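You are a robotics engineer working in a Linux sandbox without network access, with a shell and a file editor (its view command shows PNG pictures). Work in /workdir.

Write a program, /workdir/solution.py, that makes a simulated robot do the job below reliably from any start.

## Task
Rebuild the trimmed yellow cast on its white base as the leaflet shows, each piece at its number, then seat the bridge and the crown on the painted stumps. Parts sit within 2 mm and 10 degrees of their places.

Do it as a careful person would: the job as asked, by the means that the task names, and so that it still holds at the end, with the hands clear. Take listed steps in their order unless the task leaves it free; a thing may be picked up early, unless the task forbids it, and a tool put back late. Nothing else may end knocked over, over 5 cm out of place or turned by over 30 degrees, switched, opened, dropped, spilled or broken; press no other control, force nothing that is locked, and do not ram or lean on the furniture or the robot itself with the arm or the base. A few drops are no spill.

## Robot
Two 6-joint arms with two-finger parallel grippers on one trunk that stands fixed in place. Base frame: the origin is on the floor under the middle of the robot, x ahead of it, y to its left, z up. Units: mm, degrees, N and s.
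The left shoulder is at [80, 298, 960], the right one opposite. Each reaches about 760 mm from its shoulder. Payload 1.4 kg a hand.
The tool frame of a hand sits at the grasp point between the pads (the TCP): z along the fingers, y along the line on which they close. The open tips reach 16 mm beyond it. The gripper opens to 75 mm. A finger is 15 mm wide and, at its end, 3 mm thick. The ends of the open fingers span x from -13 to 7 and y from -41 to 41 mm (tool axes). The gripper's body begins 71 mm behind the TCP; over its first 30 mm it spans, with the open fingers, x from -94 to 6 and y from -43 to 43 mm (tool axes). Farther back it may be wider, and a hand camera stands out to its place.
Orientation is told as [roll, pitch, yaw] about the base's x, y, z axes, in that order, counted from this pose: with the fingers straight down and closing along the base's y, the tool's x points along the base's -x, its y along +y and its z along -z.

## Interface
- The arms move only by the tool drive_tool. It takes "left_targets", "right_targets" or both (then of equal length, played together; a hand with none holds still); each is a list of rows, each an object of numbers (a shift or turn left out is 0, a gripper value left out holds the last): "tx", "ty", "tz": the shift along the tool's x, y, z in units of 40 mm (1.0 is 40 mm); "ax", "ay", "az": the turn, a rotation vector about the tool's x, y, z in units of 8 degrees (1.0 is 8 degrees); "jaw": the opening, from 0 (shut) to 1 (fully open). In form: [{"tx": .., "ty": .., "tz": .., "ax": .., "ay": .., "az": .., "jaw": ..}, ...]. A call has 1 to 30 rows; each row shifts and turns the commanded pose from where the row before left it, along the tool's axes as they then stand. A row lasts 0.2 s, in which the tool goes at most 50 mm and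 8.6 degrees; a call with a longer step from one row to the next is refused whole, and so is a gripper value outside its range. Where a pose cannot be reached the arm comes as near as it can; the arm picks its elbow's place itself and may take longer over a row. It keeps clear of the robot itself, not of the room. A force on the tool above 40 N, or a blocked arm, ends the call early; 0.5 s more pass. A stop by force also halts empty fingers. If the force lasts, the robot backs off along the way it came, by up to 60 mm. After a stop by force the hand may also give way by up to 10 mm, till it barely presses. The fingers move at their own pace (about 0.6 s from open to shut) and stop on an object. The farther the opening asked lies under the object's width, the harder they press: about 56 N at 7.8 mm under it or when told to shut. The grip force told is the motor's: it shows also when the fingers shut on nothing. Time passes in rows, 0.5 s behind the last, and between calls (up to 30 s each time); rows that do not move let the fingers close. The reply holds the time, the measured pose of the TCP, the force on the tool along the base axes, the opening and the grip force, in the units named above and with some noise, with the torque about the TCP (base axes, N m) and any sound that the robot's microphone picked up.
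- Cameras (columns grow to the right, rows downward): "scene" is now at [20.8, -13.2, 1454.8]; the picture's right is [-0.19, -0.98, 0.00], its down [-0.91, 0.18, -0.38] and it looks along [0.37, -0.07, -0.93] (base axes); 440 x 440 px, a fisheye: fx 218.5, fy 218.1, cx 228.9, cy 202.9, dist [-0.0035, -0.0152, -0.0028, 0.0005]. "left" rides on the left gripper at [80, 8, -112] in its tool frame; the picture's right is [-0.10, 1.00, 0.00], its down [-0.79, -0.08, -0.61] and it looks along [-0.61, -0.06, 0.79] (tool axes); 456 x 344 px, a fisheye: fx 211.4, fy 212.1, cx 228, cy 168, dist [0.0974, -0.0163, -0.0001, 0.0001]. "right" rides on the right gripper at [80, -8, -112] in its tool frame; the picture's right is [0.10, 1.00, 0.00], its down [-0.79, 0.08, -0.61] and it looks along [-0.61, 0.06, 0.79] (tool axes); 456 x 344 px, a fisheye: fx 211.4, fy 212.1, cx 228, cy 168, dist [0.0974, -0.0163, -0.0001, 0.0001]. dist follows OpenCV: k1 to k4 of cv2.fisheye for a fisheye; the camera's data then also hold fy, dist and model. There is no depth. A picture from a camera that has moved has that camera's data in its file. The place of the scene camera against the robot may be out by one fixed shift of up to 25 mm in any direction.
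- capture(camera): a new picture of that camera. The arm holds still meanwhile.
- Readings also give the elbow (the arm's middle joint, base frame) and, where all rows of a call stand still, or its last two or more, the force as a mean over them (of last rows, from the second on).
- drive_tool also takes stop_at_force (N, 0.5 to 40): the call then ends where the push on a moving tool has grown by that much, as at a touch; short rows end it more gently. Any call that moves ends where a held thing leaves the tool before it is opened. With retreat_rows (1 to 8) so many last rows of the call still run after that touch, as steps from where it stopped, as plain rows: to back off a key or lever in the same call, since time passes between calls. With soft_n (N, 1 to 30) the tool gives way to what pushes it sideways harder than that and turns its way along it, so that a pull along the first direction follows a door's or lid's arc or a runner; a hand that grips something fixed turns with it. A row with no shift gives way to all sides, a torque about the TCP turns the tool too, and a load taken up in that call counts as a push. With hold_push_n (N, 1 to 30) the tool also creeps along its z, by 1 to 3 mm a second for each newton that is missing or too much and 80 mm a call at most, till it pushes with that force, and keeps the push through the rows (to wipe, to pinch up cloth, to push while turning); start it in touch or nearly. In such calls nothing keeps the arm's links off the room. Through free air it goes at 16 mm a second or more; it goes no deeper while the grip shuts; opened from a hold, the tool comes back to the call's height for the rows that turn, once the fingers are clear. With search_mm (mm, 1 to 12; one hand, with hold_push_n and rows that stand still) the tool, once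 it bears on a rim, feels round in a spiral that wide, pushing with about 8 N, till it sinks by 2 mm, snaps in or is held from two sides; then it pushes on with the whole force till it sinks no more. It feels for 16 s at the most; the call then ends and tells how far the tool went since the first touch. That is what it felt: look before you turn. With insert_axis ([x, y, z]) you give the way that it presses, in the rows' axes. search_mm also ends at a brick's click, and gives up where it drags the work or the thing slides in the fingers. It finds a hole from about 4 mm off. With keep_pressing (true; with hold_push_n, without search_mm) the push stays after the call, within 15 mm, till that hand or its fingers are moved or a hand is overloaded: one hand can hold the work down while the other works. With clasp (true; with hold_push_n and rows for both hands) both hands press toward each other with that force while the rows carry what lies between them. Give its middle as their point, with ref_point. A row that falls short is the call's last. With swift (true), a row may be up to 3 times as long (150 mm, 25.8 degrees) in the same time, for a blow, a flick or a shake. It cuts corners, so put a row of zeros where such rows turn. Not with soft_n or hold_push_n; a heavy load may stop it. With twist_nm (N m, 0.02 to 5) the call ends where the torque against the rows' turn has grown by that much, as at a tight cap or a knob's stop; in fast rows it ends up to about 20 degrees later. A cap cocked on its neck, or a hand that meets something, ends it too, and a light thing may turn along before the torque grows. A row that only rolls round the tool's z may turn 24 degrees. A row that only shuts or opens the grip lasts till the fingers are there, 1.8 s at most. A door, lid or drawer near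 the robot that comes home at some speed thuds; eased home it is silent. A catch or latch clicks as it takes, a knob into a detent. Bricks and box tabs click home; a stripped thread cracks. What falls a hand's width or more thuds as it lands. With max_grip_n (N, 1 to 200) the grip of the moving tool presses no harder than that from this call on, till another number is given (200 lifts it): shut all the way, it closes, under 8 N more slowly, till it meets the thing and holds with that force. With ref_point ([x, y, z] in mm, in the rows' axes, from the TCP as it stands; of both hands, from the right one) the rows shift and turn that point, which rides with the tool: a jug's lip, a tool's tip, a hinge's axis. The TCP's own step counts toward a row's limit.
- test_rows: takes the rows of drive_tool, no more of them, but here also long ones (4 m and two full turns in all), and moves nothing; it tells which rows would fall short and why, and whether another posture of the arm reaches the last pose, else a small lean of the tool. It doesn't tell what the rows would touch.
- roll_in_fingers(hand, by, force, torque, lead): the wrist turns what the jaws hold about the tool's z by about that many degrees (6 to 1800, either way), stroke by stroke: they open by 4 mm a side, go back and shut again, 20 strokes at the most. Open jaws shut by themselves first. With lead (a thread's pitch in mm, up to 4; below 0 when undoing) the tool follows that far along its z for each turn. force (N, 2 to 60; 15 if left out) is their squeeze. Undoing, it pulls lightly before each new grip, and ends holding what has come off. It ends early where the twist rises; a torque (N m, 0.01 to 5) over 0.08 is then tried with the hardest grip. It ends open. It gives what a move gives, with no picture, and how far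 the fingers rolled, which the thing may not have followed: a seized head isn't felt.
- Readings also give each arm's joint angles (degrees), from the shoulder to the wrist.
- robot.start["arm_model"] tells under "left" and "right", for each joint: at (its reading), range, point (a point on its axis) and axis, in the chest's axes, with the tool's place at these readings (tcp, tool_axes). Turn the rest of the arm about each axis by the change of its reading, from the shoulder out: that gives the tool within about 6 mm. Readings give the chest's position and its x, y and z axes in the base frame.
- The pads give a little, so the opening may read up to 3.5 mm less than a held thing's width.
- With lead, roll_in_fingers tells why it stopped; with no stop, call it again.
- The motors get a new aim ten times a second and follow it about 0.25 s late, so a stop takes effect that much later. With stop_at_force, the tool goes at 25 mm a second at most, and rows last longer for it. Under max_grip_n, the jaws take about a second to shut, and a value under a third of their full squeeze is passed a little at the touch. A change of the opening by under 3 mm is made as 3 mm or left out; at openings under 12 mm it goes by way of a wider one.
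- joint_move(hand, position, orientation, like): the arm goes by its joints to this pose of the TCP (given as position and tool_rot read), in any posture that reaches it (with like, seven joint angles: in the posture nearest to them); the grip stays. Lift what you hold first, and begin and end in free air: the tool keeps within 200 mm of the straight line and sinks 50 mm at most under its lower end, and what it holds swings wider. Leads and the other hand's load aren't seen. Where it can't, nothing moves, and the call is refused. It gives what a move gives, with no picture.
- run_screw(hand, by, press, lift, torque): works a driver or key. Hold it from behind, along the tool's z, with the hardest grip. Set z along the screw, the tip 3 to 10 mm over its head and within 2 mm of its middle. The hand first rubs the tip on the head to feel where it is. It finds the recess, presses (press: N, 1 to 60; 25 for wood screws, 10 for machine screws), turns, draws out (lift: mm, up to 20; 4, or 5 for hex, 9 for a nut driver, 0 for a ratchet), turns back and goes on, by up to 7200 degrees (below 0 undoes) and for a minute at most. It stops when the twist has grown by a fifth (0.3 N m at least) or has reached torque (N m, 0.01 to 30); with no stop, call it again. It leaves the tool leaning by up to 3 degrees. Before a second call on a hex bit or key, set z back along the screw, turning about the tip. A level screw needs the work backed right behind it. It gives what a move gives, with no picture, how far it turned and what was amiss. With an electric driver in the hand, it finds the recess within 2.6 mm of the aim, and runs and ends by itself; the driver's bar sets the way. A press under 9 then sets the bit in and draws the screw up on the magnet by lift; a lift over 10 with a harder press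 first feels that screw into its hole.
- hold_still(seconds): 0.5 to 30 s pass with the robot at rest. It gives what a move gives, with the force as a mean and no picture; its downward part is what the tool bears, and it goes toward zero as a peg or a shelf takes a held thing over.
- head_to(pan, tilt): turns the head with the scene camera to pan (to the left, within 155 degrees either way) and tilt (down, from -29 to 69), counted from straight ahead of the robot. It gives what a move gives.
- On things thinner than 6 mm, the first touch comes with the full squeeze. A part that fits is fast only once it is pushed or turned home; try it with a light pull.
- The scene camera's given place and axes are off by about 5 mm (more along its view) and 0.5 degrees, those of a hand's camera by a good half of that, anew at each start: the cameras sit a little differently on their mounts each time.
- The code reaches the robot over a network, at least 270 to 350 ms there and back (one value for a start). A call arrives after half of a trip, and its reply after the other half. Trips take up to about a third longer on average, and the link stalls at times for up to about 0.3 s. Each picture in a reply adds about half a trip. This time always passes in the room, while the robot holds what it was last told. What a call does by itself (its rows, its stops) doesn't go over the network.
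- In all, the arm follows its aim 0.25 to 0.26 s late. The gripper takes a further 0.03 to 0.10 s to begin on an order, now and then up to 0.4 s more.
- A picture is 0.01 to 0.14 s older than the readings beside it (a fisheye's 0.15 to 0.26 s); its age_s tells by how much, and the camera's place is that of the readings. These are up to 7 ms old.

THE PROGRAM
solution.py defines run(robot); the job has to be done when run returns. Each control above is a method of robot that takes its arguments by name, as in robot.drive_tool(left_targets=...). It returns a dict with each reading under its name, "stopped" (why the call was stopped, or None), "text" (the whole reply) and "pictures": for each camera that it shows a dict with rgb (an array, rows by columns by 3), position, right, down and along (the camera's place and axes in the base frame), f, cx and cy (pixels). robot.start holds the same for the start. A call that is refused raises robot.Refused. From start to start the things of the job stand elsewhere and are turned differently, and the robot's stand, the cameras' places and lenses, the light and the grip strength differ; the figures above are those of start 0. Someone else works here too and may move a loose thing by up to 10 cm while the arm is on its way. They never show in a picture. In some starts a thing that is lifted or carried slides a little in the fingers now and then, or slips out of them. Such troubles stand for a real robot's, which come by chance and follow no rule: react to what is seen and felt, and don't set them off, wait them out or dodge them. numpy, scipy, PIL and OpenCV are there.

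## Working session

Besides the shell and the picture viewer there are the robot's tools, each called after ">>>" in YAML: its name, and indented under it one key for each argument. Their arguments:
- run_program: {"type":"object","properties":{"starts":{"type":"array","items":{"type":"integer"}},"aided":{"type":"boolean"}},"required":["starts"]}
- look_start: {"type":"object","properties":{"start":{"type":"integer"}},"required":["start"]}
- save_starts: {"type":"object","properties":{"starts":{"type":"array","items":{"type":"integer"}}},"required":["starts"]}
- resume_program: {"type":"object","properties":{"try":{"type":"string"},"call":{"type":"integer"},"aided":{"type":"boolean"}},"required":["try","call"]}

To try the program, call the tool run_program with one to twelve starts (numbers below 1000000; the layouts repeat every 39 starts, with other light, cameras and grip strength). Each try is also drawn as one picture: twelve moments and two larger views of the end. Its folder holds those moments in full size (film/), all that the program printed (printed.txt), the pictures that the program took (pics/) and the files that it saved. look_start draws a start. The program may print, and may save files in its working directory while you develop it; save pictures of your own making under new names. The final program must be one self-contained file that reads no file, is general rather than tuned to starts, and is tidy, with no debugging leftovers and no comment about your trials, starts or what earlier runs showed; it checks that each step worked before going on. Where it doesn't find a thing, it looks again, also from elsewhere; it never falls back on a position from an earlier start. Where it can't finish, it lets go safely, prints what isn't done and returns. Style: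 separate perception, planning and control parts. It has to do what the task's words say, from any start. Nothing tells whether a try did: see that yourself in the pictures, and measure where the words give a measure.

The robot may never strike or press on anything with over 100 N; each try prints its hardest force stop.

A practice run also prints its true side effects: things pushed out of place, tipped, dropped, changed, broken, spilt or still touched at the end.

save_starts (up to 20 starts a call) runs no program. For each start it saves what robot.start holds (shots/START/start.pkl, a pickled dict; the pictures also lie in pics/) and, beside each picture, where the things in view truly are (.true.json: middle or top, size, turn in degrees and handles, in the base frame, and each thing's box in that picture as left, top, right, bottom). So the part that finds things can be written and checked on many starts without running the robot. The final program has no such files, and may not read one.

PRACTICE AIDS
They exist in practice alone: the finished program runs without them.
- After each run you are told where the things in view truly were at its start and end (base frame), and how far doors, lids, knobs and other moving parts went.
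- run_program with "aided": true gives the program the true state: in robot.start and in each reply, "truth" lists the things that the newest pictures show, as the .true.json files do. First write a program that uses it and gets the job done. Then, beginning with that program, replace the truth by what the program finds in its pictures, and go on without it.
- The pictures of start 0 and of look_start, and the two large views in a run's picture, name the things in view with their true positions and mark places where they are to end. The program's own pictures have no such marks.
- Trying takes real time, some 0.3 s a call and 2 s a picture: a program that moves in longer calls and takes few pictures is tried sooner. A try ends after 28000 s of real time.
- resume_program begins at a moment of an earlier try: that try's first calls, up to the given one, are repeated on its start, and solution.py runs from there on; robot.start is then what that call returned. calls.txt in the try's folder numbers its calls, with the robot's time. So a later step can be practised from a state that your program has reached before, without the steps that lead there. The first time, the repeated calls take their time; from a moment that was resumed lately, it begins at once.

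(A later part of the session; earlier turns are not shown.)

```bash
cd /workdir && wc -l src/*.py && cp -r src dev/src_053 && cat src/57_grips.py
```

```text
   182 src/00_geometry.py
    83 src/10_kinematics.py
   250 src/20_models.py
   269 src/30_tracking.py
    94 src/35_finding.py
    91 src/40_calibration.py
   351 src/45_survey.py
    74 src/47_following.py
   118 src/50_room.py
    99 src/55_routes.py
   435 src/57_grips.py
   210 src/60_arm.py
   277 src/70_job.py
   437 src/75_handling.py
   165 src/80_run.py
  3135 total


# ======================================================================================
# Planning: how to grip a part, and where to put it down for another grip.
# ======================================================================================

PICK_PLAY, RELEASE_PLAY = 14.0, 9.0


def on_base(floor):
    return floor is None or floor > BENCH + 40


def play_on(floor):
    """How much wider than a part the fingers open to take it from a floor; there is little room on the base."""
    return 7.0 if on_base(floor) else PICK_PLAY


@dataclass
class Grips:
    """Ways to hold a part: the tool's poses in the part's frame, the widths held, and how poor each grip is."""
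    poses: np.ndarray
    widths: np.ndarray
    costs: np.ndarray
    rough: bool = False

    def __getitem__(self, index):
        return Grips(self.poses[index], self.widths[index], self.costs[index], self.rough)


def grips_across(part, frame):
    """The grips that close along the y axis of a frame on the part, rated by how the pads bear."""
    step, half, far = 0.5, 90, 1e5
    x, z = np.meshgrid(*[np.arange(-half, half + 1) * step] * 2, indexing="ij")
    faces = []
    for side in (1, -1):
        eye = apply(frame, (0, side * far, 0))
        distance, _ = part.shape.cast(eye, unit(apply(frame, np.c_[x.ravel(), 0 * x.ravel(), z.ravel()]) - eye))
        faces.append(np.maximum(far - distance, -99).reshape(x.shape).astype(np.float32))
    pad = np.array([(u, v) for v in np.arange(15.5, -4, -1.2) for u in np.arange(5.7, v - 21.7, -1.2)])
    places = np.stack(np.meshgrid(*[np.arange(-10, 10.1, 1.0)] * 2, indexing="ij"), -1)
    found = []
    for angle, flip in itertools.product(np.arange(-180, 180, 7.5), (0, 180)):
        axes = turn("y", angle) @ turn("z", flip) @ FINGERS_DOWN
        points = places[:, :, None] + (pad - PAD_MIDDLE[::2]) @ axes[:3:2, :3:2].T
        cells = np.round(points / step).astype(int) + half
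        heights = np.array([face[cells[..., 0], cells[..., 1]] for face in faces])
        tops = heights.max(-1)
        bearing = np.clip(1 - (tops[..., None] - heights) / 0.9, 0, 1) * (heights > -99)
        bearing /= bearing.sum(-1, keepdims=True) + 1e-9
        centres = bearing @ pad
        spreads = (np.einsum("sijp,pa,pb->sijab", bearing, pad, pad, optimize=True) - centres[..., None] * centres[..., None, :]).mean(0)
        apart = (centres[0] - centres[1])[..., None]
        skew = (apart * np.linalg.solve(spreads + 0.5 * np.eye(2), apart)).sum((-1, -2))
        size = np.maximum(np.linalg.det(spreads), 0) ** 0.25
        cliff = tops.sum(0) - ndimage.minimum_filter(tops.sum(0), 5, mode="nearest")
        u, v = np.moveaxis(centres.mean(0), -1, 0)
        brink = np.maximum(4.0 - np.minimum.reduce([16 - v, 6.5 - u, (u - v + 21.7) / 1.4]), 0)
        quality = (size + ndimage.minimum_filter(size, 3)) / 2 * np.exp(-1.2 * skew - 0.4 * np.clip(cliff - 0.5, 0, 3) - 0.2 * brink)
        passes = (np.max(faces, (1, 2))[:, None, None] - tops).max(0) < PICK_PLAY / 3
        for i, j in np.argwhere((quality > 0.5) & passes):
            tool = frame @ shift(places[i, j, 0], (tops[0, i, j] - tops[1, i, j]) / 2, places[i, j, 1]) @ axes @ shift(*-PAD_MIDDLE)
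            found.append((tool, tops[:, i, j].sum(), quality[i, j], apply(tool, (u[i, j], 0, v[i, j]))))
    return found


def tip_heights(tools, widths):
    """The height of the lowest point of the open fingers."""
    return carried(tools, PAD_CORNERS)[..., 2].min(-1) - np.abs(tools[..., 2, 1]) * (widths + PICK_PLAY + 6) / 2


def fair_grips(tools, widths, floor):
    """Which tool poses come from above, close about level and keep the fingers over a floor."""
    return (tip_heights(tools, widths) > floor + 0.3) & (tools[:, 2, 2] < -0.55) & (np.abs(tools[:, 2, 1]) < 0.5)


def beside_neighbour(part, tools, widths):
    """Which grips keep the fingers off the piece that was seated last while a piece goes in."""
    other = PIECES[max(PIECES.index(part) - 1, 0)] if part in PIECES else part
    if other is part:
        return np.ones(len(tools), bool)
    points = finger_points(0.0)
    points = points[points[:, 2] > 0]
    points = points + (widths[:, None, None] - 1) / 2 * np.repeat([[0, -1, 0], [0, 1, 0]], len(points) // 2, 0)
    points = carried(inverse(other.seat) @ part.seat @ lifted(tools, 0.55 * part.entry), points)
    return np.concatenate([other.shape.distance(some).min(1) for some in np.array_split(points, 40)]) > 1.3


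@functools.lru_cache(maxsize=None)
def grips_of(part):
    """The fair grips of a part: across the arch, along it and, on a wide part, over its height."""
    body = shift(0, 0, 5)
    turns = [turn("z", yaw) for yaw in ((0, 45, 90, 135) if part is CROWN else (0, 90))]
    if part.wide:
        x, y, _ = part.hull[part.hull[:, 0].argmax()] - part.hull[part.hull[:, 0].argmin()]
        turns = [turn("z", yaw) for yaw in (-16, -8, 0, 8, 16, 90 + np.degrees(np.arctan2(y, x)))] + [turn("x", 90)]
    poses, widths, quality, contacts = map(np.array, zip(*(grip for axes in turns for grip in grips_across(part, body @ axes))))
    fair = [fair_grips(pose @ poses, widths, 0.0) for pose in [shift(0, 0, -0.27 * part.entry), shift(0, 0, 2.9)] + part.rests + part.leans]
    fair += [fair_grips(pose @ poses, widths, -1.2) for pose in (part.rests[1:3] if part in PIECES else part.rests[1:] + part.leans)]
    usual = quality[fair[0] & (poses[:, 2, 2] < -0.9) & (np.abs(poses[:, 1, 1]) > 0.9)].max()
    costs = 2.0 * np.maximum(np.log(usual / quality), -0.05) + 0.07 * np.linalg.norm(contacts - body[:3, 3], axis=1)
    costs += 3 * np.abs(poses[:, 0, 1] * poses[:, 1, 1]) * (part is CROWN)
    fair.append(fair[0] & (costs < 2.5))
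    fair[-1][fair[-1]] = beside_neighbour(part, poses[fair[-1]], widths[fair[-1]])
    classes = np.unique(poses[:, :3, :3].round(2).reshape(-1, 9), axis=0, return_inverse=True)[1].ravel()
    keep = np.zeros(len(costs), bool)
    for first, second in itertools.combinations_with_replacement(fair, 2):
        order = np.array([k for k in np.lexsort((costs, classes)) if first[k] and second[k] and costs[k] < 2.5 + 2 * part.wide], int)
        keep[order[np.arange(len(order)) - np.searchsorted(classes[order], classes[order]) < 4]] = True
    return Grips(poses, widths, costs)[keep]


def rough_grips(find, floor):
    """Grips from all sides that merely pinch a part where it lies, and may turn it as they close."""
    shape = find.part.shape
    points, centre = apply(find.pose, np.vstack([shape.points[::4], shape.corners])), apply(find.pose, centre_of_mass(shape))
    found = []
    for aside in (-4, 0, 4):
        tools = upright_tool(*(a.ravel() for a in np.meshgrid(np.arange(0, 360, 10), np.arange(-48, 37, 7), (-16, -8, 0, 8, 16))))
        across = (points - centre) @ tools[:, :3, 1].T
        widths = np.ptp(across, axis=0)
        middles = centre + tools[:, :3, 1] * (across.max(0) - widths / 2)[:, None] + aside * np.cross(tools[:, :3, 1], (0, 0, 1))
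        tools[:, :3, 3] = middles - tools[:, :3, :3] @ PAD_MIDDLE
        tools = lifted(tools, np.maximum(floor + 0.6 - tip_heights(tools, widths), -3))
        x, y, z = np.moveaxis(np.float32(points - tools[:, None, :3, 3]) @ np.float32(tools[:, :3, :3]), -1, 0)
        on_pad = (z < 13.5) & (z > -8) & (x < 4) & (x > z - 19)
        contacts = []
        for side in (1, -1):
            height = np.where(on_pad, side * y, -99)
            bearing = np.clip(height - height.max(1, keepdims=True) + 1.2, 0, 1)
            contacts.append(np.stack([(bearing * axis).sum(1) / bearing.sum(1) for axis in (x, y, z)], -1))
        span = contacts[0] - contacts[1]
        skew = np.hypot(span[:, 0], span[:, 2]) / np.maximum(span[:, 1], 0.1)
        costs = 4 * skew + 0.03 * widths + 0.5 * np.minimum(widths - span[:, 1], 4) + 2 * np.abs(tools[:, 2, 1])
        found.append([values[(span[:, 1] > 4) & (skew < 0.6)] for values in (inverse(find.pose) @ tools, widths, costs)])
    return Grips(*map(np.concatenate, zip(*found)), True)


@functools.lru_cache(maxsize=None)
def prospects_of(part):
    """Directions of a part, the one that ends up on top if it is let go with each one up, and the cost of that.

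    It rolls downhill into a rest. A fair grip leads on from there, but for a wide piece only if it leans or lies on that end.
    """
    heights = np.linspace(-1, 1, 1500)
    angles = np.pi * (3 - np.sqrt(5)) * np.arange(len(heights))
    ups = np.c_[np.sqrt(1 - heights ** 2)[:, None] * np.c_[np.cos(angles), np.sin(angles)], heights]
    apart = np.degrees(np.arccos(np.clip(ups @ ups.T, -1, 1)))
    levels = (ups @ (centre_of_mass(part.shape) - part.hull).T).max(1)
    ends = np.where(apart < 8, levels, np.inf).argmin(1)
    for _ in range(6):
        ends = ends[ends]
    turns = np.select([ups[ends, 2] > 0.6, ups[ends, 2] > -0.7], [0.0, 0.8], 1.8)
    if part.wide and part in PIECES:
        turns = np.where(np.max([ups[ends] @ rest[2, :3] for rest in part.rests if lean(rest) < 60], 0) > 0.57, 0.0, 4.0)
    for _ in range(4):
        likely = (apart < 12) @ turns / (apart < 12).sum(1)
        turns = np.minimum(turns, 1 + np.where(apart[ends] < 74, likely, np.inf).min(1))
    return KDTree(ups), ups[ends], 4 * likely + 0.1 * (levels - levels[ends])


def view_costs(tools):
    """How poorly the camera tells where a part is on the bench: it should not look along it."""
    eyes = unit(carried(tools, camera_mount("left")[None, :3, 3] * [1, 0, 1])[:, 0] - carried(tools, PAD_MIDDLE[None])[:, 0])
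    return np.float32(6 * np.maximum(0.55 - eyes[:, 2], 0))


def lowest_seen(part, pose, floor):
    """A point near the lower end of what shows of a part."""
    return np.r_[apply(pose, part.middle)[:2], max(floor, apply(pose, part.hull)[:, 2].min()) + 3]


def hover_rise(tools, part, pose):
    """How far over its grips of a lying or standing part the open hand is clear of it."""
    return apply(pose, part.hull)[:, 2].max() + 15 - carried(tools, PAD_CORNERS)[..., 2].min(-1)


def lifted(tools, rise):
    tools = np.array(tools)
    tools[..., 2, 3] += rise
    return tools


def squared(held, grip):
    """A part's pose in the tool's frame as flat pads leave it: off the grip that was meant only along them."""
    pad = shift(*PAD_MIDDLE)
    slip = to_twist(inverse(pad) @ held @ grip @ pad) * [1, 0, 1, 0, 1, 0]
    return pad @ from_twist(slip) @ inverse(grip @ pad)


def poised(part, rest):
    """The pose to let a part go at. A curved piece overhangs its peg inward, and would rock over from a lean outward."""
    return rest @ turn("x", -2.0 * (part.wide and part in PIECES and lean(rest) < 1))


def landing_beside(part, seated):
    """A place in the frame of a part's seat where it lands flat, clear of the hole and of its neighbours."""
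    if part not in PIECES:
        return np.array([0.0, -2.8])
    index, across = PIECES.index(part), np.zeros(3)
    for other, end, way in zip((index - 1, index + 1), ENDS[index], (1, -1)):
        if 0 <= other < len(PIECES) and PIECES[other] in seated:
            across += way * (inverse(part.seat) @ arch_pose(end))[:3, 0]
    return (3.0 * across + [0, -3.0, 0])[:2]


def landing_heights(part, seated, points, places):
    """How high over its home a part bears on the cast beside its hole, at places in its seat's frame; points move with it."""
    step, half, far = 0.5, 40, 1e5
    grid, eye = apply(part.seat, level_grid((0, 0), half, step, 0)), apply(part.seat, (0, 0, far))
    tops = far - cast_shape(tuple(seated)).cast(eye, unit(grid - eye).reshape(-1, 3))[0].reshape(grid.shape[:2])
    cells = np.clip(np.round((places[..., None, :2] + points[:, :2] + half) / step).astype(int), 0, len(tops) - 1)
    return np.maximum((tops[cells[..., 0], cells[..., 1]] - points[:, 2]).max(-1), part.entry)


def toll(lack, give):
    """The cost of going beyond a bound, by a lack of at most some give."""
    return np.where(lack < give, 2.0 * np.maximum(lack, 0), np.inf)


def reach_costs(calibrations, tools, rises, give=0.0):
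    """The strain on the arms at tool poses and at some heights over them."""
    costs = np.zeros((len(calibrations),) + tools.shape[:-2])
    for cost, calibration in zip(costs, calibrations):
        for rise in rises:
            joints = calibration.joints_for(lifted(tools, rise))
            margin = calibration.kinematics.margin(joints)
            strain = 0.06 * np.maximum(11 - margin, 0) + 0.12 * np.maximum(44 - joints[..., 2], 0) + np.abs(joints[..., 4] - 90) / 150
            cost[...] = np.maximum(cost, strain + toll((3 - margin) / 2, give))
    return costs


def add_crowding(room, part, costs, tools, openings, least, wanted, give=0.0):
    """Adds the cost of the room that the hand lacks to those of the costs that are finite."""
    live = np.flatnonzero(np.isfinite(costs).any(0))
    for opening in np.unique(np.round(openings[live] * 2)):
        some = live[np.round(openings[live] * 2) == opening]
        body, tips = room.clearance(tools[some], opening / 2, part)
        lack = 0.04 * np.maximum(16 - body, 0) + 0.3 * np.maximum(wanted - tips, 0)
        costs[:, some] += lack + toll(np.maximum((7 - body) / 3, 2 * (least - tips)), give)


class Planner:
    """Finds the grip that takes a part to its seat, if need be by way of the bench and further grips.

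    Costs come as arrays with a row for each arm and a column for each grip.
    """

    STAGE_COST, ROUGH_COST, SEAT_HOVER, GIVE = 3.0, 6.0, 33.0, 1.4

    def __init__(self, part, room, calibrations, shunned, staged, give):
        self.part, self.room, self.calibrations, self.grips = part, room, calibrations, grips_of(part)
        self.shunned, self.staged, self.give = shunned, staged, give
        self.own = self.own_costs(self.grips)
        self.finish = self.seat_costs(self.grips)
        self.stages, self.table, self.checked = [], np.zeros((0,) + self.own.shape), []
        self.dimness = None
        others = [rest for rest in part.rests[1:] if lean(rest) < 60 or not (part.wide and part in PIECES)]
        self.unused_rests = [part.rests[:1], part.leans + others]

    def own_costs(self, grips):
        """The costs of the grips themselves; they grow with each time that a like one was taken."""
        costs = np.tile(grips.costs, (len(self.calibrations), 1))
        for arm, grip in self.shunned:
            costs[arm] += np.clip(np.einsum("nij,ij->n", grips.poses[:, :3, :3], grip[:3, :3]) - 2.5, 0, 0.4) * 2.5
        return costs

    def start_costs(self, grips, find, floor):
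        return self.own_costs(grips) + self.rest_costs(grips, find.pose, floor) + view_costs(find.pose @ grips.poses)

    def seat_costs(self, grips, give=0.0):
        """The costs of seating the part; a grip that has been taken already is allowed some give."""
        part, seat, give = self.part, self.room.base @ self.part.seat, max(give, self.give)
        tools, hover = seat @ grips.poses, self.SEAT_HOVER + part.foot - part.seat[2, 3]
        sight = unit(carried(grips.poses, self.calibrations[0].mount[None, :3, 3] * [1, 0, 1])[:, 0])
        slant, tilt = np.degrees(np.arccos(np.clip([sight[:, 2], -grips.poses[:, 2, 2]], -1, 1)))
        low = carried(tools, PAD_CORNERS)[..., 2].min(-1) - self.room.base[2, 3]
        costs = (reach_costs(self.calibrations, tools, (0, hover), give) + 0.012 * tilt
                 + 0.05 * np.maximum(np.abs(slant - 36) - 18, 0) + 0.2 * np.maximum(3 - low, 0))
        costs[:, (tilt > 55 + 3 * give) | (slant > 76 + 3 * give) | (low < -0.32 * part.entry - give)] = np.inf
        entered, deep = (lifted(tools, np.maximum(share * part.entry + 0.7 * give, 1 - low)) for share in (0.55, 0.3))
        add_crowding(self.room, part, costs, entered, grips.widths - 1, 0.2, 2.0, give)
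        add_crowding(self.room, part, costs, deep, grips.widths - 1, -3.0, 0.5, give)
        add_crowding(self.room, part, costs, deep, grips.widths + RELEASE_PLAY, 0.5, 1.5, give)
        add_crowding(self.room, part, costs, lifted(tools, hover), grips.widths, 3, 0, give)
        return costs

    def rest_costs(self, grips, pose, floor, thorough=True):
        """The costs of gripping the part, or letting it go, where it rests at a pose."""
        tools, give = pose @ grips.poses, max(self.GIVE, self.give)
        costs = np.full((len(self.calibrations), len(tools)), np.inf)
        tips, fair = tip_heights(tools, grips.widths) - floor, fair_grips(tools, grips.widths, floor - give)
        body = np.zeros(len(tools))
        body[fair] = carried(tools[fair], HAND_CORNERS)[..., 2].min(-1) - BENCH
        fair &= body > 7 - 3 * give
        rise = hover_rise(tools[fair], self.part, pose)
        costs[:, fair] = (reach_costs(self.calibrations, tools[fair], (0, rise) if thorough else (rise,), give)
                          + 0.6 * (1 + tools[fair, 2, 2]) + toll(0.3 - tips[fair], np.inf)
                          + (0 if thorough else toll((7 - body[fair]) / 3, np.inf)))
        if thorough:
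            openings = grips.widths + play_on(floor)
            for opening, least, wanted in ((openings, 0.5, 3), (grips.widths - 1, 0.0, 0)):
                add_crowding(self.room, self.part, costs, lifted(tools, np.maximum(4 - tips, 0)), opening, least, wanted, give)
            add_crowding(self.room, self.part, costs, lifted(tools, 30), openings, 3, 0, give)
            live, foot = np.isfinite(costs).any(0), lowest_seen(self.part, pose, floor)
            for rise in (0, 25):
                eyes = (lifted(tools[live], rise) @ self.calibrations[0].mount)[:, :3, 3]
                costs[:, live] += 0.3 * self.room.hidden(foot, eyes, self.part)
        return costs

    def repeats(self, ups):
        """How often the part has been let go with about each of those directions of it up."""
        return sum((ups @ pose[2, :3] > 0.95 for pose in self.staged), np.zeros(ups.shape[:-1]))

    def prospects(self, ups):
        """The costs of letting the part go, and fall as it will, with those directions of it up."""
        known, ends, costs = prospects_of(self.part)
        nearest = known.query(ups)[1]
        again = sum(ends[nearest] @ ends[known.query(pose[2, :3])[1]] > 0.95 for pose in self.staged)
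        return costs[nearest] + self.repeats(ups) + 2.5 * again

    def clear_spots(self, near):
        """Clear spots of the bench, each with the cost of changing the grip there."""
        room_left = ndimage.distance_transform_edt(self.room.open_bench) * CELL
        for find in self.room.loose.values():
            if find.part is not self.part:
                room_left = np.minimum(room_left, np.linalg.norm(GRID[..., :2] - find.middle[:2], axis=2) - 15)
        reach = np.min([np.linalg.norm((GRID - c.kinematics.root)[..., :2], axis=2) for c in self.calibrations], 0)
        merit = np.minimum(room_left, 60) - 0.15 * np.maximum(reach - 420, 0) - 0.3 * np.maximum(290 - GRID[..., 0], 0)
        merit[room_left < 24] = -np.inf
        spots = []
        while len(spots) < 9 and np.isfinite(merit.max()):
            cell = np.unravel_index(merit.argmax(), merit.shape)
            merit[np.linalg.norm(GRID - GRID[cell], axis=2) < 55] = -np.inf
            way = np.linalg.norm(GRID[cell] - near) + np.linalg.norm(GRID[cell] - self.room.base[:3, 3])
            spots.append((GRID[cell], self.STAGE_COST + way / 1000 + 0.01 * max(50 - room_left[cell], 0)))
        return spots

    def add_stages(self, rests, near):
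        """Adds the poses of those rests on clear spots to the places for a change of grip. Some rests are apt to topple."""
        for (spot, cost), (rank, rest) in itertools.product(self.clear_spots(near), enumerate(rests)):
            cost += 0.02 * rank ** 2 + 1.5 * (lean(rest) > 135 or 15 < lean(rest) < 80) + (0.3 + 0.7 * (lean(rest) > 1)) * self.repeats(rest[2, :3])
            self.stages += [(shift(*spot) @ turn("z", yaw) @ rest, cost) for yaw in range(0, 360, 20)]
        rows = [np.float32(self.rest_costs(self.grips, pose, BENCH, False)) for pose, _ in self.stages[len(self.table):]]
        self.table = np.array(list(self.table) + rows, np.float32).reshape((-1,) + self.own.shape)
        self.checked += [False] * len(rows)
        self.dimness = np.array([view_costs(pose @ self.grips.poses) for pose, _ in self.stages])[:, None]

    def values(self):
        """What is left to pay from each stage on, and from each grip on."""
        fees, value, onward = np.array([cost for _, cost in self.stages]), self.finish, np.zeros(0)
        for _ in range(4 if self.stages else 0):
            onward = fees + (self.table + self.dimness + np.float32(self.own + value)).min((1, 2))
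            value = np.minimum(self.finish, (self.table + np.float32(onward)[:, None, None]).min(0))
        return onward, value

    def solve(self, near, choose):
        """The first step of the cheapest plan; choose gives that step, its cost, and the stage that it leads to."""
        while True:
            for _ in range(40):
                onward, value = self.values()
                step, cost, stage = choose(onward, value)
                if not np.isfinite(cost) or stage is None or self.checked[stage]:
                    break
                self.table[stage], self.checked[stage] = self.rest_costs(self.grips, self.stages[stage][0], BENCH), True
            if cost < (np.inf if self.stages or not self.unused_rests else self.STAGE_COST + 1):
                return step
            if not self.unused_rests:
                raise NoGrip("no grip takes the %s to its seat" % self.part.name)
            self.add_stages(self.unused_rests.pop(0), near)

    def first_grip(self, find):
        """The arm's index and the grip for a part where it was found; a rough one, if no other leads to the seat."""
        floor = self.room.base[2, 3] if find.floor is None else find.floor
        start = self.start_costs(self.grips, find, floor)

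        def choose(onward, value):
            arm, grip = np.unravel_index((start + value).argmin(), start.shape)
            staged = value[arm, grip] < self.finish[arm, grip]
            return (arm, self.grips[grip]), (start + value)[arm, grip], (self.table[:, arm, grip] + onward).argmin() if staged else None

        if not np.isfinite(self.finish).any():
            raise NoGrip("no grip takes the %s to its seat" % self.part.name)
        if find.sure and start.min() < self.ROUGH_COST:
            with contextlib.suppress(NoGrip):
                return self.solve(find.middle, choose)
        rough = rough_grips(find, floor)
        self.staged.append(find.pose)
        ups = np.einsum("ti,nji->tnj", upright_tool(0, np.arange(-42, 36, 7))[:, 2, :3], rough.poses[:, :3, :3])
        costs = self.start_costs(rough, find, floor) + self.prospects(ups).min(0)
        if not np.isfinite(costs).any():
            return self.solve(find.middle, choose)
        arm, grip = np.unravel_index(costs.argmin(), costs.shape)
        return arm, rough[grip]

    def destination(self, arm, held, width, near, must_stage=False):
        """Where to put down a part that an arm holds, or None if it can go to its seat."""
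        grip = Grips(inverse(held)[None], np.array([width]), np.zeros(1))
        direct = np.inf if must_stage else self.seat_costs(grip, self.GIVE)[arm, 0]
        if np.isfinite(direct) and (not self.stages or direct < self.STAGE_COST + 1):
            return None

        def choose(onward, _):
            best = (None, direct, None)
            for stage in np.argsort(onward):
                if onward[stage] >= best[1]:
                    break
                pose = self.stages[stage][0]
                if onward[stage] + self.rest_costs(grip, pose, BENCH, False)[arm, 0] < best[1]:
                    cost = onward[stage] + self.rest_costs(grip, pose, BENCH, True)[arm, 0]
                    best = min(best, (pose, cost, stage), key=lambda item: item[1])
            return best

        return self.solve(near, choose)

    def dropping_place(self, arm, held, width, near):
        """A pose on the bench at which an arm can let go of a part, however it holds it, with good prospects."""
        grip = Grips(inverse(held)[None], np.array([width]), np.zeros(1))
        poses = upright_tool(*(a.ravel() for a in np.meshgrid(np.arange(0, 360, 20), np.arange(-49, 43, 7), (-16, -8, 0, 8, 16)))) @ held
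        poses[:, :3, 3] = -poses[:, :3, :3] @ self.part.middle
        poses = lifted(poses, -carried(poses, self.part.hull)[..., 2].min(-1))
        tools = shift(0, 0, BENCH) @ poses @ inverse(held)
        fair = fair_grips(tools, width, BENCH - 1 - self.give) & (carried(tools, HAND_CORNERS)[..., 2].min(-1) > BENCH + 7)
        poses, options = poses[fair], []
        for spot, cost in self.clear_spots(near):
            tools = shift(*spot) @ poses @ inverse(held)
            costs = reach_costs([self.calibrations[arm]], tools, (0, 30), self.give)[0] + self.prospects(poses[:, 2, :3])
            options += zip(cost + costs + np.abs(tools[:, 2, 1]), shift(*spot) @ poses)
        options = sorted((option for option in options if np.isfinite(option[0])), key=lambda option: option[0])
        for first in range(0, min(len(options), 600), 40):
            cost, pose = min(((cost + self.rest_costs(grip, pose, BENCH)[arm, 0], pose) for cost, pose in options[first:first + 40]),
                             key=lambda option: option[0])
            if np.isfinite(cost):
                return pose
        raise NoGrip("there is no place to put the %s down" % self.part.name)
```

```bash
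cd /workdir && cat src/75_handling.py
```

```text
# ======================================================================================
# Control: picking parts up, putting them down and seating them.
# ======================================================================================

@dataclass
class Hold:
    """A part in a hand: the grip that was meant, its pose in the tool's frame, and the opening that was read on it."""
    arm: Arm
    find: Find
    grip: Grips
    pose: np.ndarray
    opening: float
    doubt: float

    @property
    def part(self):
        return self.find.part

    @property
    def square_pose(self):
        return squared(self.pose, self.grip.poses)

    @property
    def load(self):
        return apply(self.pose, self.part.hull)

    @property
    def foot(self):
        """The middle of the part's lower end, in the tool's frame."""
        return apply(self.pose, (0, 0, -self.part.foot))

    def tool_for(self, pose):
        return pose @ inverse(self.pose)


class Aim:
    """How far a held part's foot may truly be from where it is seen, given where it came to bear.

    Places are in the seat's frame, with z the height over being home. The sight of the foot errs
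    mostly along the line of sight, and a little to the near side; a landing beside the hole tells
    by how much, unless it is on a neighbour. Now and then the part has also slid unseen.
    """

    def __init__(self, hold, seated, sight):
        part = hold.part
        self.entry, self.window = part.entry, 1.0 if part.foot else 0.75
        points = np.vstack([part.shape.points, apply(inverse(hold.pose), finger_points(hold.opening + 1))])
        perches = landing_heights(part, seated, points, level_grid((0, 0), 10, 0.5, 0)) - part.entry
        self.perches = perches, ndimage.maximum_filter(perches, 5)
        random, count = np.random.default_rng(0), 12000
        errors = random.normal(size=(count, 1)) * hold.doubt * sight + random.normal(size=(count, 3)) * (0.5, 0.5, 0.4)
        kind = random.random((count, 1))
        slides = random.normal((0, 0, -1.5), (1.2, 0.6, 2.0), (count, 3))
        self.errors = 1.3 * sight + errors * np.where(kind < 0.2, 2.0, 1.0) + slides * (kind > 0.9)
        self.belief = np.ones(count) / count
        self.lead, self.landings, self.hollow = np.zeros(2), [], not part.foot

    @property
    def place(self):
        """Where the foot had best be seen as it meets the hole."""
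        marks = np.arange(-6, 6.1, 0.2)
        chances = ndimage.gaussian_filter(np.histogram2d(*-self.errors[:, :2].T, marks, weights=self.belief)[0], 3)
        cell = np.unravel_index(chances.argmax(), chances.shape)
        return np.r_[marks[list(cell)] + 0.1, self.entry - self.belief @ self.errors[:, 2]]

    def weigh(self, seen):
        """The belief after the foot was seen to bear somewhere."""
        true = seen + self.errors
        over = np.exp(-(np.linalg.norm(true[:, :2], axis=1) / (self.window + 0.15)) ** 4)
        height = true[:, 2] - self.entry
        perch, most = (ndimage.map_coordinates(perches, (true[:, :2].T + 10) / 0.5, order=1, mode="nearest") for perches in self.perches)
        on_top = np.exp(-2 * (height - perch) ** 2) / 2.5 + np.exp(-2 * (height - np.clip(height, 0, most)) ** 2) / (2.5 + 2 * most)
        sunk = ((height < 0) & (true[:, 2] > -0.8)) / (self.entry + 0.8)
        belief = self.belief * (over * (0.75 * sunk + 0.25 * on_top) + (1 - over) * (0.8 * on_top + 0.02 * sunk)
                                + 0.02 * (height > 0) + 1e-4)
        return belief / belief.sum()

    def height(self, seen):
        """How high over its home the part likely is."""
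        return seen[2] + self.weigh(seen) @ self.errors[:, 2]

    def drop(self, seen):
        """The share of its entry by which a hollow part is lower than in all its landings; it cannot get so low but over its stump."""
        return (min(self.landings) - seen[2]) / self.entry if self.hollow and self.landings and abs(seen[1]) < 4 else 0.0

    def entered(self, seen):
        return self.height(seen) < self.entry - 1.0 or self.drop(seen) > 0.75

    def well_in(self, seen):
        """Whether the part is likely so far in that it can be let go."""
        true = seen + self.errors
        inside = (np.linalg.norm(true[:, :2], axis=1) < self.window + 0.8) & (true[:, 2] < 0.65 * self.entry)
        return self.weigh(seen) @ inside > 0.65 or self.drop(seen) > 0.9

    def missed(self, seen, aimed):
        self.landings += [seen[2]] * int(self.drop(seen) <= 0.75)
        self.lead = np.clip(0.8 * self.lead + 0.3 * np.clip(aimed[:2] - seen[:2], -2, 2), -2, 2)
        self.belief = self.weigh(seen)


class Handler(Workplace):
    GRIP_FORCE = 25.0
    # The arms sag, so that the fingers meet a floor about this much higher than they are read to.
    USUAL_TOUCH = 1.7

    def __init__(self, robot):
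        super().__init__(robot)
        self.hold = None
        self.cast_in_doubt = False

    def in_sight(self, find, camera):
        return find.floor is not None and self.room.hidden(lowest_seen(find.part, find.pose, find.floor), camera[:3, 3], find.part) < 3

    def clear_view(self, arm, find, older=None):
        """A view of a loose part. Where something may be in the way, an older view serves, or else one from higher up."""
        for _ in range(3 * (not find.tied)):
            if self.in_sight(find, arm.calibration.camera(arm.joints)):
                break
            if older is not None:
                return older
            arm.rise(15)
        return replace(self.view(arm, find.part), shaded=True)

    def sight(self, view, find, across, up, yaw=2.0, toppled=False):
        """Fits a loose part that may be off by those spreads, or even have toppled, to a view.

        Returns its find, and its pose as this very view has it. For a tied part that does not show, the base tells that.
        """
        frame = np.eye(4)
        if find.tied:
            frame, up = self.base_in(view, self.room.base, (find.part.shape, find.pose), 3.5) @ inverse(self.room.base), 0.5
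            view = in_frame(view, frame)
            if not self.in_sight(find, view.camera):
                return find, frame @ find.pose
        view = self.with_cast(view)
        options = []
        for reach in (0, 3 + 2 * across, 18):
            patch = Patch(find.seen_in(view), find.part.material, middle_of(np.vstack(find.lumps())), reach)
            options.append(refit(find, [view], [patch], across, up, 0.4, 0.3 if find.part is CROWN else yaw))
            seen, fit = max(options, key=lambda item: item[0].score - 0.008 * np.sum((item[0].middle - find.middle) ** 2) / across ** 2)
            if reach and seen.score > 0.8 and fit.support > 0.45:
                break
        shot(self.active, view, 'sight', [(find.part, fit.pose)], score=seen.score, support=fit.support, d=change_between(find.pose, fit.pose), guess=find, first=yaw>2) #DEV
        if seen.score < 0.55 or fit.support < (0.2 if seen.score > 0.8 else 0.35) or (toppled and lies_otherwise(seen, view)):
            self.room.lose(find.part, find.pose)
            raise Trouble("the %s is not where it was" % find.part.name)
        self.room.loose[find.part] = seen
        return seen, frame @ turned_to(fit.pose, seen.pose, find.part.middle)

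    def tie(self, find):
        """Ties the find of a part on or by the base to it, in a view of both."""
        outward = unit((find.middle - self.room.base[:3, 3]) * [1, 1, 0]) * (not on_base(find.floor))
        view = self.close_view(find.middle, lambda d: -2 * d[..., 2] - d @ outward, find.part, (1e-3, 1e-3))
        return find if view is None else self.sight(view, replace(find, tied=True), 5, 0.5, 5.0)[0]

    def locate(self, part):
        find = self.room.loose.get(part) or self.seek(part)
        return self.tie(find) if find.floor is not None and on_base(find.floor) else find

    def feel_floor(self, arm, find, tool, width):
        """Touches down beside a part with the open fingers, if there is room, to learn the height of what bears it."""
        if find.floor is None:
            return None
        drop = tip_heights(tool, width) - find.floor
        tool = lifted(tool, -drop)
        body, tips = self.room.clearance(lifted(tool, 4), width + play_on(find.floor), find.part)
        roomy = body > 11 and tips > 1 and arm.kinematics.margin(arm.calibration.joints_for(tool)) > 2
        if not ((roomy or drop < 3) and arm.lower(tool)):
            return None
        off = tip_heights(arm.tool, width) - find.floor + 0.3
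        if off > 8:
            self.room.lose(find.part, find.pose)
            raise Trouble("the fingers do not get down beside the %s" % find.part.name)
        return off

    def pick(self, find, arm, grip):
        """Takes a part with a grip and lifts it clear."""
        part, rise = find.part, hover_rise(find.pose @ grip.poses, find.part, find.pose)
        if not on_base(find.floor):
            hidden = not self.in_sight(find, lifted(find.pose @ grip.poses, rise) @ arm.calibration.mount)
            find = self.tie(find) if hidden and self.room.from_rim(find.middle) < 35 else replace(find, tied=False)
        arm.jaw = (grip.widths + play_on(find.floor)) / FULL_OPENING
        self.travel(arm, arm.calibration.joints_for(lifted(find.pose @ grip.poses, rise)))
        arm.reset_command()
        view = self.clear_view(arm, find)
        planned, (find, pose) = find, self.sight(view, find, 5, 2.5, 5.0)
        if np.any(np.greater(separation(planned.pose, find.pose), (12, 15))):
            raise Trouble("the %s has been moved" % part.name)
        floor = -np.inf if find.floor is None else find.floor

        def goal():
            tool = pose @ grip.poses
            tool = turned_to(tool, arm.tool, PAD_MIDDLE) if separation(tool, arm.tool)[1] < 3.5 else tool
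            return lifted(tool, max(0, floor + 0.6 - tip_heights(tool, grip.widths)))

        for _ in range(3):
            arm.slide(lifted(goal(), rise - 10))
            view = self.clear_view(arm, find, view)
            _, pose = self.sight(view, find, 2.5, 2.0)
            if np.linalg.norm(arm.miss(goal(), PAD_MIDDLE)[:2]) < 1 + play_on(find.floor) / 7:
                break
        off = self.feel_floor(arm, find, goal(), grip.widths)
        floor += self.USUAL_TOUCH if off is None else off
        # The crown is too small to show its own height.
        spreads = (2.5, 2.0) if off is None and part is not CROWN else (1.5, 0.6)
        if not find.tied:
            find = find.on_floor(floor, pose, view.camera[:3, 3])
            view = self.clear_view(arm, find, view)
            find, pose = self.sight(view, find, 3, spreads[1] - 0.1)
        arm.slide(goal(), 5)
        closing = unit(arm.tool[:3, 1] * [1, 1, 0])
        axes = np.array([closing, np.cross(closing, (0, 0, 1)), (0, 0, 1)])
        allowed = np.array([2.0, 1.4, 1.2] if part in PIECES and lean(find.pose) < 1 else [2.0, 1.2, 0.8])
        for tries in range(9):
            view = self.clear_view(arm, find, view)
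            _, pose = self.sight(view, find, *spreads)
            miss = arm.miss(goal(), PAD_MIDDLE)
            excess = np.abs(axes @ miss[:3] / allowed).max()
            if excess < 1 + 0.15 * tries or tries == 8:
                break
            arm.nudge(miss, PAD_MIDDLE, (1, 1, 1.5, 0.25, 0.25, 0.25))
        if excess > 2.2:
            raise Trouble("the fingers do not get to the %s" % part.name)
        before = arm.tool #DEV
        self.room.lose(part, find.pose)
        self.cast_in_doubt |= on_base(find.floor)
        for force, rows, excess in ((5.0, 7, 5.0), (self.GRIP_FORCE, 3, 4.0 if grip.rough else 1.5)):
            light = arm.opening #DEV
            arm.set_fingers(0, rows, max_grip_n=force)
            if not (2 if grip.rough else grip.widths - 4) < arm.opening < grip.widths + excess:
                say('miss', part.name, 'w', round(grip.widths, 1), light, arm.opening, force) #DEV
                raise Trouble("the fingers do not hold the %s as meant" % part.name)
        say('pick', part.name, arm.hand, 'R' * grip.rough, 'tilt', round(np.degrees(np.arcsin(arm.tool[2, 0]))), 'T' * find.tied, 'off', off and round(off, 1), 'tries', tries, (axes@miss[:3]).round(1), 'w', round(grip.widths, 1), light, arm.opening, 'F', arm.reply[arm.hand + '_grip_force'], 'sc %.2f' % find.score, 'sank', fmt(change_between(before, arm.tool))[:3]) #DEV
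        self.hold = Hold(arm, find, grip, squared(inverse(arm.tool) @ pose, grip.poses), arm.opening, 2.5 if off is None else 1.2)
        arm.rise(13, 4)
        arm.rise(24 - 10 * (not find.racked))
        self.hold.pose = self.watch_hold(self.view(arm))

    def watch_hold(self, view, cast=None):
        """Checks the held part in a view. Returns its pose in the tool's frame."""
        hold = self.hold
        if hold.arm.opening < hold.opening - 3.5:
            raise Trouble("the %s has left the fingers" % hold.part.name)
        if hold.grip.rough:
            return hold.pose
        bodies = [] if cast is None else [(cast_shape(tuple(self.room.seated)), cast)]
        local = in_frame(replace(view, shaded=True), hold.arm.tool, bodies)
        fit, score, slid = track_held(local, hold.part, hold.pose, -hold.arm.tool[2, :3])
        shot(hold.arm, view, 'held', [(hold.part, hold.arm.tool @ fit.pose)], cast=cast, seated=list(self.room.seated), score=score, support=fit.support, held=hold.pose, d=change_between(hold.pose, fit.pose)) #DEV
        if slid:
            say('slid', fmt(change_between(hold.pose, fit.pose))) #DEV
            hold.pose, hold.doubt = fit.pose, 2.5
        return fit.pose

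    def let_go(self, play):
        """Eases the grip off so that nothing is flung, opens the fingers by some play, and draws them up."""
        hold, self.hold = self.hold, None
        hold.arm.relax()
        hold.arm.set_fingers(0, 5, max_grip_n=2)
        note(kind='eased', was=hold.opening, now=hold.arm.opening, force=hold.arm.reply[hold.arm.hand + '_grip_force']) #DEV
        hold.arm.set_fingers(hold.opening + 2.5, 4)
        hold.arm.set_fingers(hold.opening + 1 + play, max_grip_n=self.GRIP_FORCE)
        hold.arm.rise(hover_rise(hold.arm.tool, hold.part, hold.arm.tool @ hold.pose))

    def put_down(self, pose):
        """Sets the held part on the bench at a pose, and takes the hand's weight off it before letting go."""
        hold, arm = self.hold, self.hold.arm
        rest, pose = pose, poised(hold.part, pose)
        self.travel(arm, arm.calibration.joints_for(lifted(hold.tool_for(pose), 28)), hold.load)
        arm.reset_command()
        self.watch_hold(self.view(arm))
        hold.pose = hold.square_pose
        arm.slide(lifted(hold.tool_for(pose), 7))
        if not arm.lower(hold.tool_for(shift(*(arm.tool @ hold.pose - pose)[:2, 3], 0) @ pose)):
            raise Trouble("the %s does not meet the bench" % hold.part.name)
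        point = hold.load[apply(arm.tool, hold.load)[:, 2].argmin()]
        free = lifted(turned_to(arm.tool, hold.tool_for(pose), point), 1.3)
        for tries in range(6):
            miss = arm.miss(free, point)
            if abs(miss[2]) < 0.9 + 0.1 * tries and np.linalg.norm(miss[3:5]) < 0.6 + 0.1 * tries:
                break
            arm.nudge(miss, point, (0.1, 0.1, 1, 1, 1, 0.1))
        reached = arm.tool @ hold.pose
        say('put', round(lean(pose)), pose[2, :2].round(1), tries, fmt(change_between(pose, arm.tool @ hold.pose)), miss[2].round(1)) #DEV
        self.let_go(PICK_PLAY - 2)
        self.room.lose(hold.part, reached)
        if any(rest[2, :3] @ other[2, :3] > 0.9999 for other in hold.part.rests):
            self.check_rest(arm, Find(hold.part, rest).moved_to(reached))

    def check_rest(self, arm, find):
        """Makes sure that a part stays as it was put down. Porcelain may tumble on the spot, which shows only from the sides."""
        seen = None if find.part in PIECES else self.examine([find.part], find.middle)
        tumbled = seen is not None and seen.pose[2, :3] @ find.pose[2, :3] < 0.85
        self.room.loose[find.part] = seen if tumbled else find
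        self.room.map_heights()
        if find.part in PIECES:
            self.sight(self.clear_view(arm, find), find, 3, 2.5, 5.0, toppled=True)

    def base_in(self, view, guess, body, play):
        """The base's pose as a view has it, in which one more body may hide it."""
        fit = follow_base(in_frame(view, np.eye(4), [body]), guess, self.room.seated, play)
        note(kind='base', support=fit.support, evidence=fit.evidence, d=change_between(guess, fit.pose)) #DEV
        if fit.support < 0.5:
            shot(self.active, view, 'lost', [], cast=guess, seated=list(self.room.seated), support=fit.support) #DEV
            raise BaseMoved("the base is not where it was")
        return fit.pose

    def watch_seat(self, base, play=2.5):
        """Looks at the held part and the base. Returns the base's pose as this view has it, and the part's in the tool."""
        hold, view = self.hold, self.view(self.hold.arm)
        base = self.base_in(view, base, (hold.part.shape, hold.arm.tool @ hold.pose), play)
        return base, self.watch_hold(view, base)

    def approach_seat(self, beside):
        """Brings the held part to just over a place beside its seat. Returns what watch_seat does."""
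        hold, arm, part = self.hold, self.hold.arm, self.hold.part
        hover = Planner.SEAT_HOVER + part.foot - part.seat[2, 3]
        over = self.room.base @ part.seat @ shift(*beside, hover)
        self.travel(arm, arm.calibration.joints_for(hold.tool_for(over)), hold.load)
        arm.reset_command()
        base, held = self.watch_seat(self.room.base, 4.0)
        if separation(base, self.room.base)[0] > 6:
            self.room.base = shift(*base[:2, 3], BENCH + BASE_HEIGHT) @ turn("z", heading(base))
        for height in (part.entry + 13, part.entry + 4):
            for _ in range(3):
                before, goal = hold.pose, part.seat @ shift(*beside, height)
                arm.slide(base @ goal @ inverse(held), 6)
                base, held = self.watch_seat(base)
                miss = arm.miss(base @ goal @ inverse(held), hold.foot)
                if np.linalg.norm(miss[:2]) < 3 and np.linalg.norm(miss[3:]) < 2.5 and hold.pose is before:
                    break
        return base, held

    def insert(self):
        """Touches the held part down beside its seat, pecks it in and presses it home."""
        hold, arm, part = self.hold, self.hold.arm, self.hold.part
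        beside = landing_beside(part, self.room.seated)
        base, held = self.approach_seat(beside)

        def seen():
            return apply(inverse(base @ part.seat) @ arm.tool @ held, (0, 0, -part.foot)) + [0, 0, part.foot]

        sight = unit((inverse(base @ part.seat) @ arm.tool)[:3, :3] @ (hold.foot - arm.calibration.mount[:3, 3]))
        aim, aimed, bearing, pose = Aim(hold, self.room.seated, sight), np.r_[beside, part.entry], False, hold.pose
        line = '' #DEV
        first = base
        for _ in range(12):
            if np.any(np.greater(separation(first, base), 5)):
                break
            arm.peck(arm.miss(base @ part.seat @ shift(*aimed + [*aim.lead, 0]) @ inverse(held), hold.foot), hold.foot, bearing)
            base, held = self.watch_seat(base)
            if hold.pose is not pose:
                aim, pose = Aim(hold, self.room.seated, sight), hold.pose
            bearing = True
            line += ' %s' % seen().round(1) #DEV
            if np.linalg.norm(seen()[:2]) > 12:
                break
            if aim.entered(seen()):
                for force in (6, 11, 16):
                    before = seen()[2]
                    arm.press(force, hold.foot)
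                    base, held = self.watch_seat(base)
                    line += ' P%s' % seen().round(1) #DEV
                    if force > 6 and (aim.height(seen()) < 0.8 or before - seen()[2] < 0.4):
                        break
                if aim.well_in(seen()):
                    say('in', line, 'aim', aim.place.round(1), 'h %.1f' % aim.height(seen()), fmt(to_twist(inverse(base @ part.seat) @ arm.tool @ held))[3:]) #DEV
                    return self.let_go(RELEASE_PLAY - 1)
                aim.missed(seen(), seen())
                arm.relax()
                arm.rise(aim.place[2] + 3 - seen()[2], 4)
                base, held = self.watch_seat(base)
                bearing = False
            else:
                aim.missed(seen(), aimed)
            aimed = aim.place
        say('out', line) #DEV
        raise Stuck("the %s does not go in" % part.name)

    def side_view(self, part, others=()):
        """A near, low view of a part's seat, from another side than the other views."""
        seat = self.room.base @ part.seat
        point = apply(seat, (0, 0, 4))
        sides = [unit(view.camera[:3, 3] - point) for view in others]
        view = self.close_view(point, lambda d: 2 * np.abs(d[..., 2] - 0.5) + 0.7 * np.maximum(0.7 + d @ seat[:3, 1], 0)
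                               + 3 * np.maximum(-0.55 - d @ seat[:3, 0], 0) * (part in PIECES[1:])
                               + sum(2 * np.maximum(d @ side - 0.5, 0) for side in sides))
        if view is None:
            raise Trouble("no arm can look at the seat of the %s" % part.name)
        return view

    def push_home(self, part):
        """Presses on top of a part in its seat with the shut fingers."""
        room, corners = self.room, part.shape.corners
        top = np.r_[0, 0, corners[np.linalg.norm(corners[:, :2], axis=1) < 6, 2].max()]
        tools = upright_tool(*(a.ravel() for a in np.meshgrid(np.arange(0, 360, 15), np.arange(-40, 21, 8))))
        points = np.c_[np.clip(-40 * tools[:, 2, 0], -5, 6), np.zeros(len(tools)), np.full(len(tools), 16.0)]
        tools[:, :3, 3] = apply(room.base @ part.seat, top) - np.einsum("nij,nj->ni", tools[:, :3, :3], points)
        costs = reach_costs([arm.calibration for arm in self.arms], tools, (0, 25)) + 2 * (1 + tools[:, 2, 2])
        add_crowding(room, part, costs, tools, np.zeros(len(tools)), -0.5, 2.5)
        index, best = np.unravel_index(costs.argmin(), costs.shape)
        if not np.isfinite(costs[index, best]):
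            raise Trouble("no hand can press on the %s" % part.name)
        arm, tool, base = self.arms[index], inverse(room.base) @ tools[best], room.base
        arm.jaw = 0.0
        self.travel(arm, arm.calibration.joints_for(lifted(base @ tool, 25)))
        arm.reset_command()
        for height in (12, 7):
            base = follow_base(self.view(arm), base, set_in_order(room.seated + [part]), 3).pose
            arm.slide(lifted(base @ tool, height))
        if arm.lower(base @ tool):
            arm.press(12, points[best], 0.6)
            arm.relax()
        arm.rise(25)

    def check_seat(self, part):
        """Makes sure that a part sits right, pressing it home if it is high; else it counts as loose again."""
        room, views, pushes = self.room, [], 0
        while True:
            views.append(self.side_view(part, views))
            offset, score = fit_seated(views, room.base, part, room.seated)
            shot(self.active, views[-1], 'check', [(part, room.base @ part.seat @ offset)], cast=room.base, seated=list(room.seated), score=score, d=to_twist(offset)) #DEV
            say('check', fmt(to_twist(offset))[2:], round(score, 2)) #DEV
            if sits_right(offset, score) or (pushes and sits_right(offset, score, 1.8, least=0.75)):
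                room.seated = set_in_order(room.seated + [part])
                return
            if len(views) > 1:
                if not sits_right(offset, score, part.entry - 1, 15, 0.68) or pushes == 2:
                    break
                self.push_home(part)
                views, pushes = [], pushes + 1
        room.seated = [other for other in room.seated if other is not part]
        room.lose(part, room.base @ part.seat)
        if sits_right(offset, score, np.inf, 180):
            room.loose[part] = Find(part, room.base @ part.seat @ offset, floor=None, tied=True)
```

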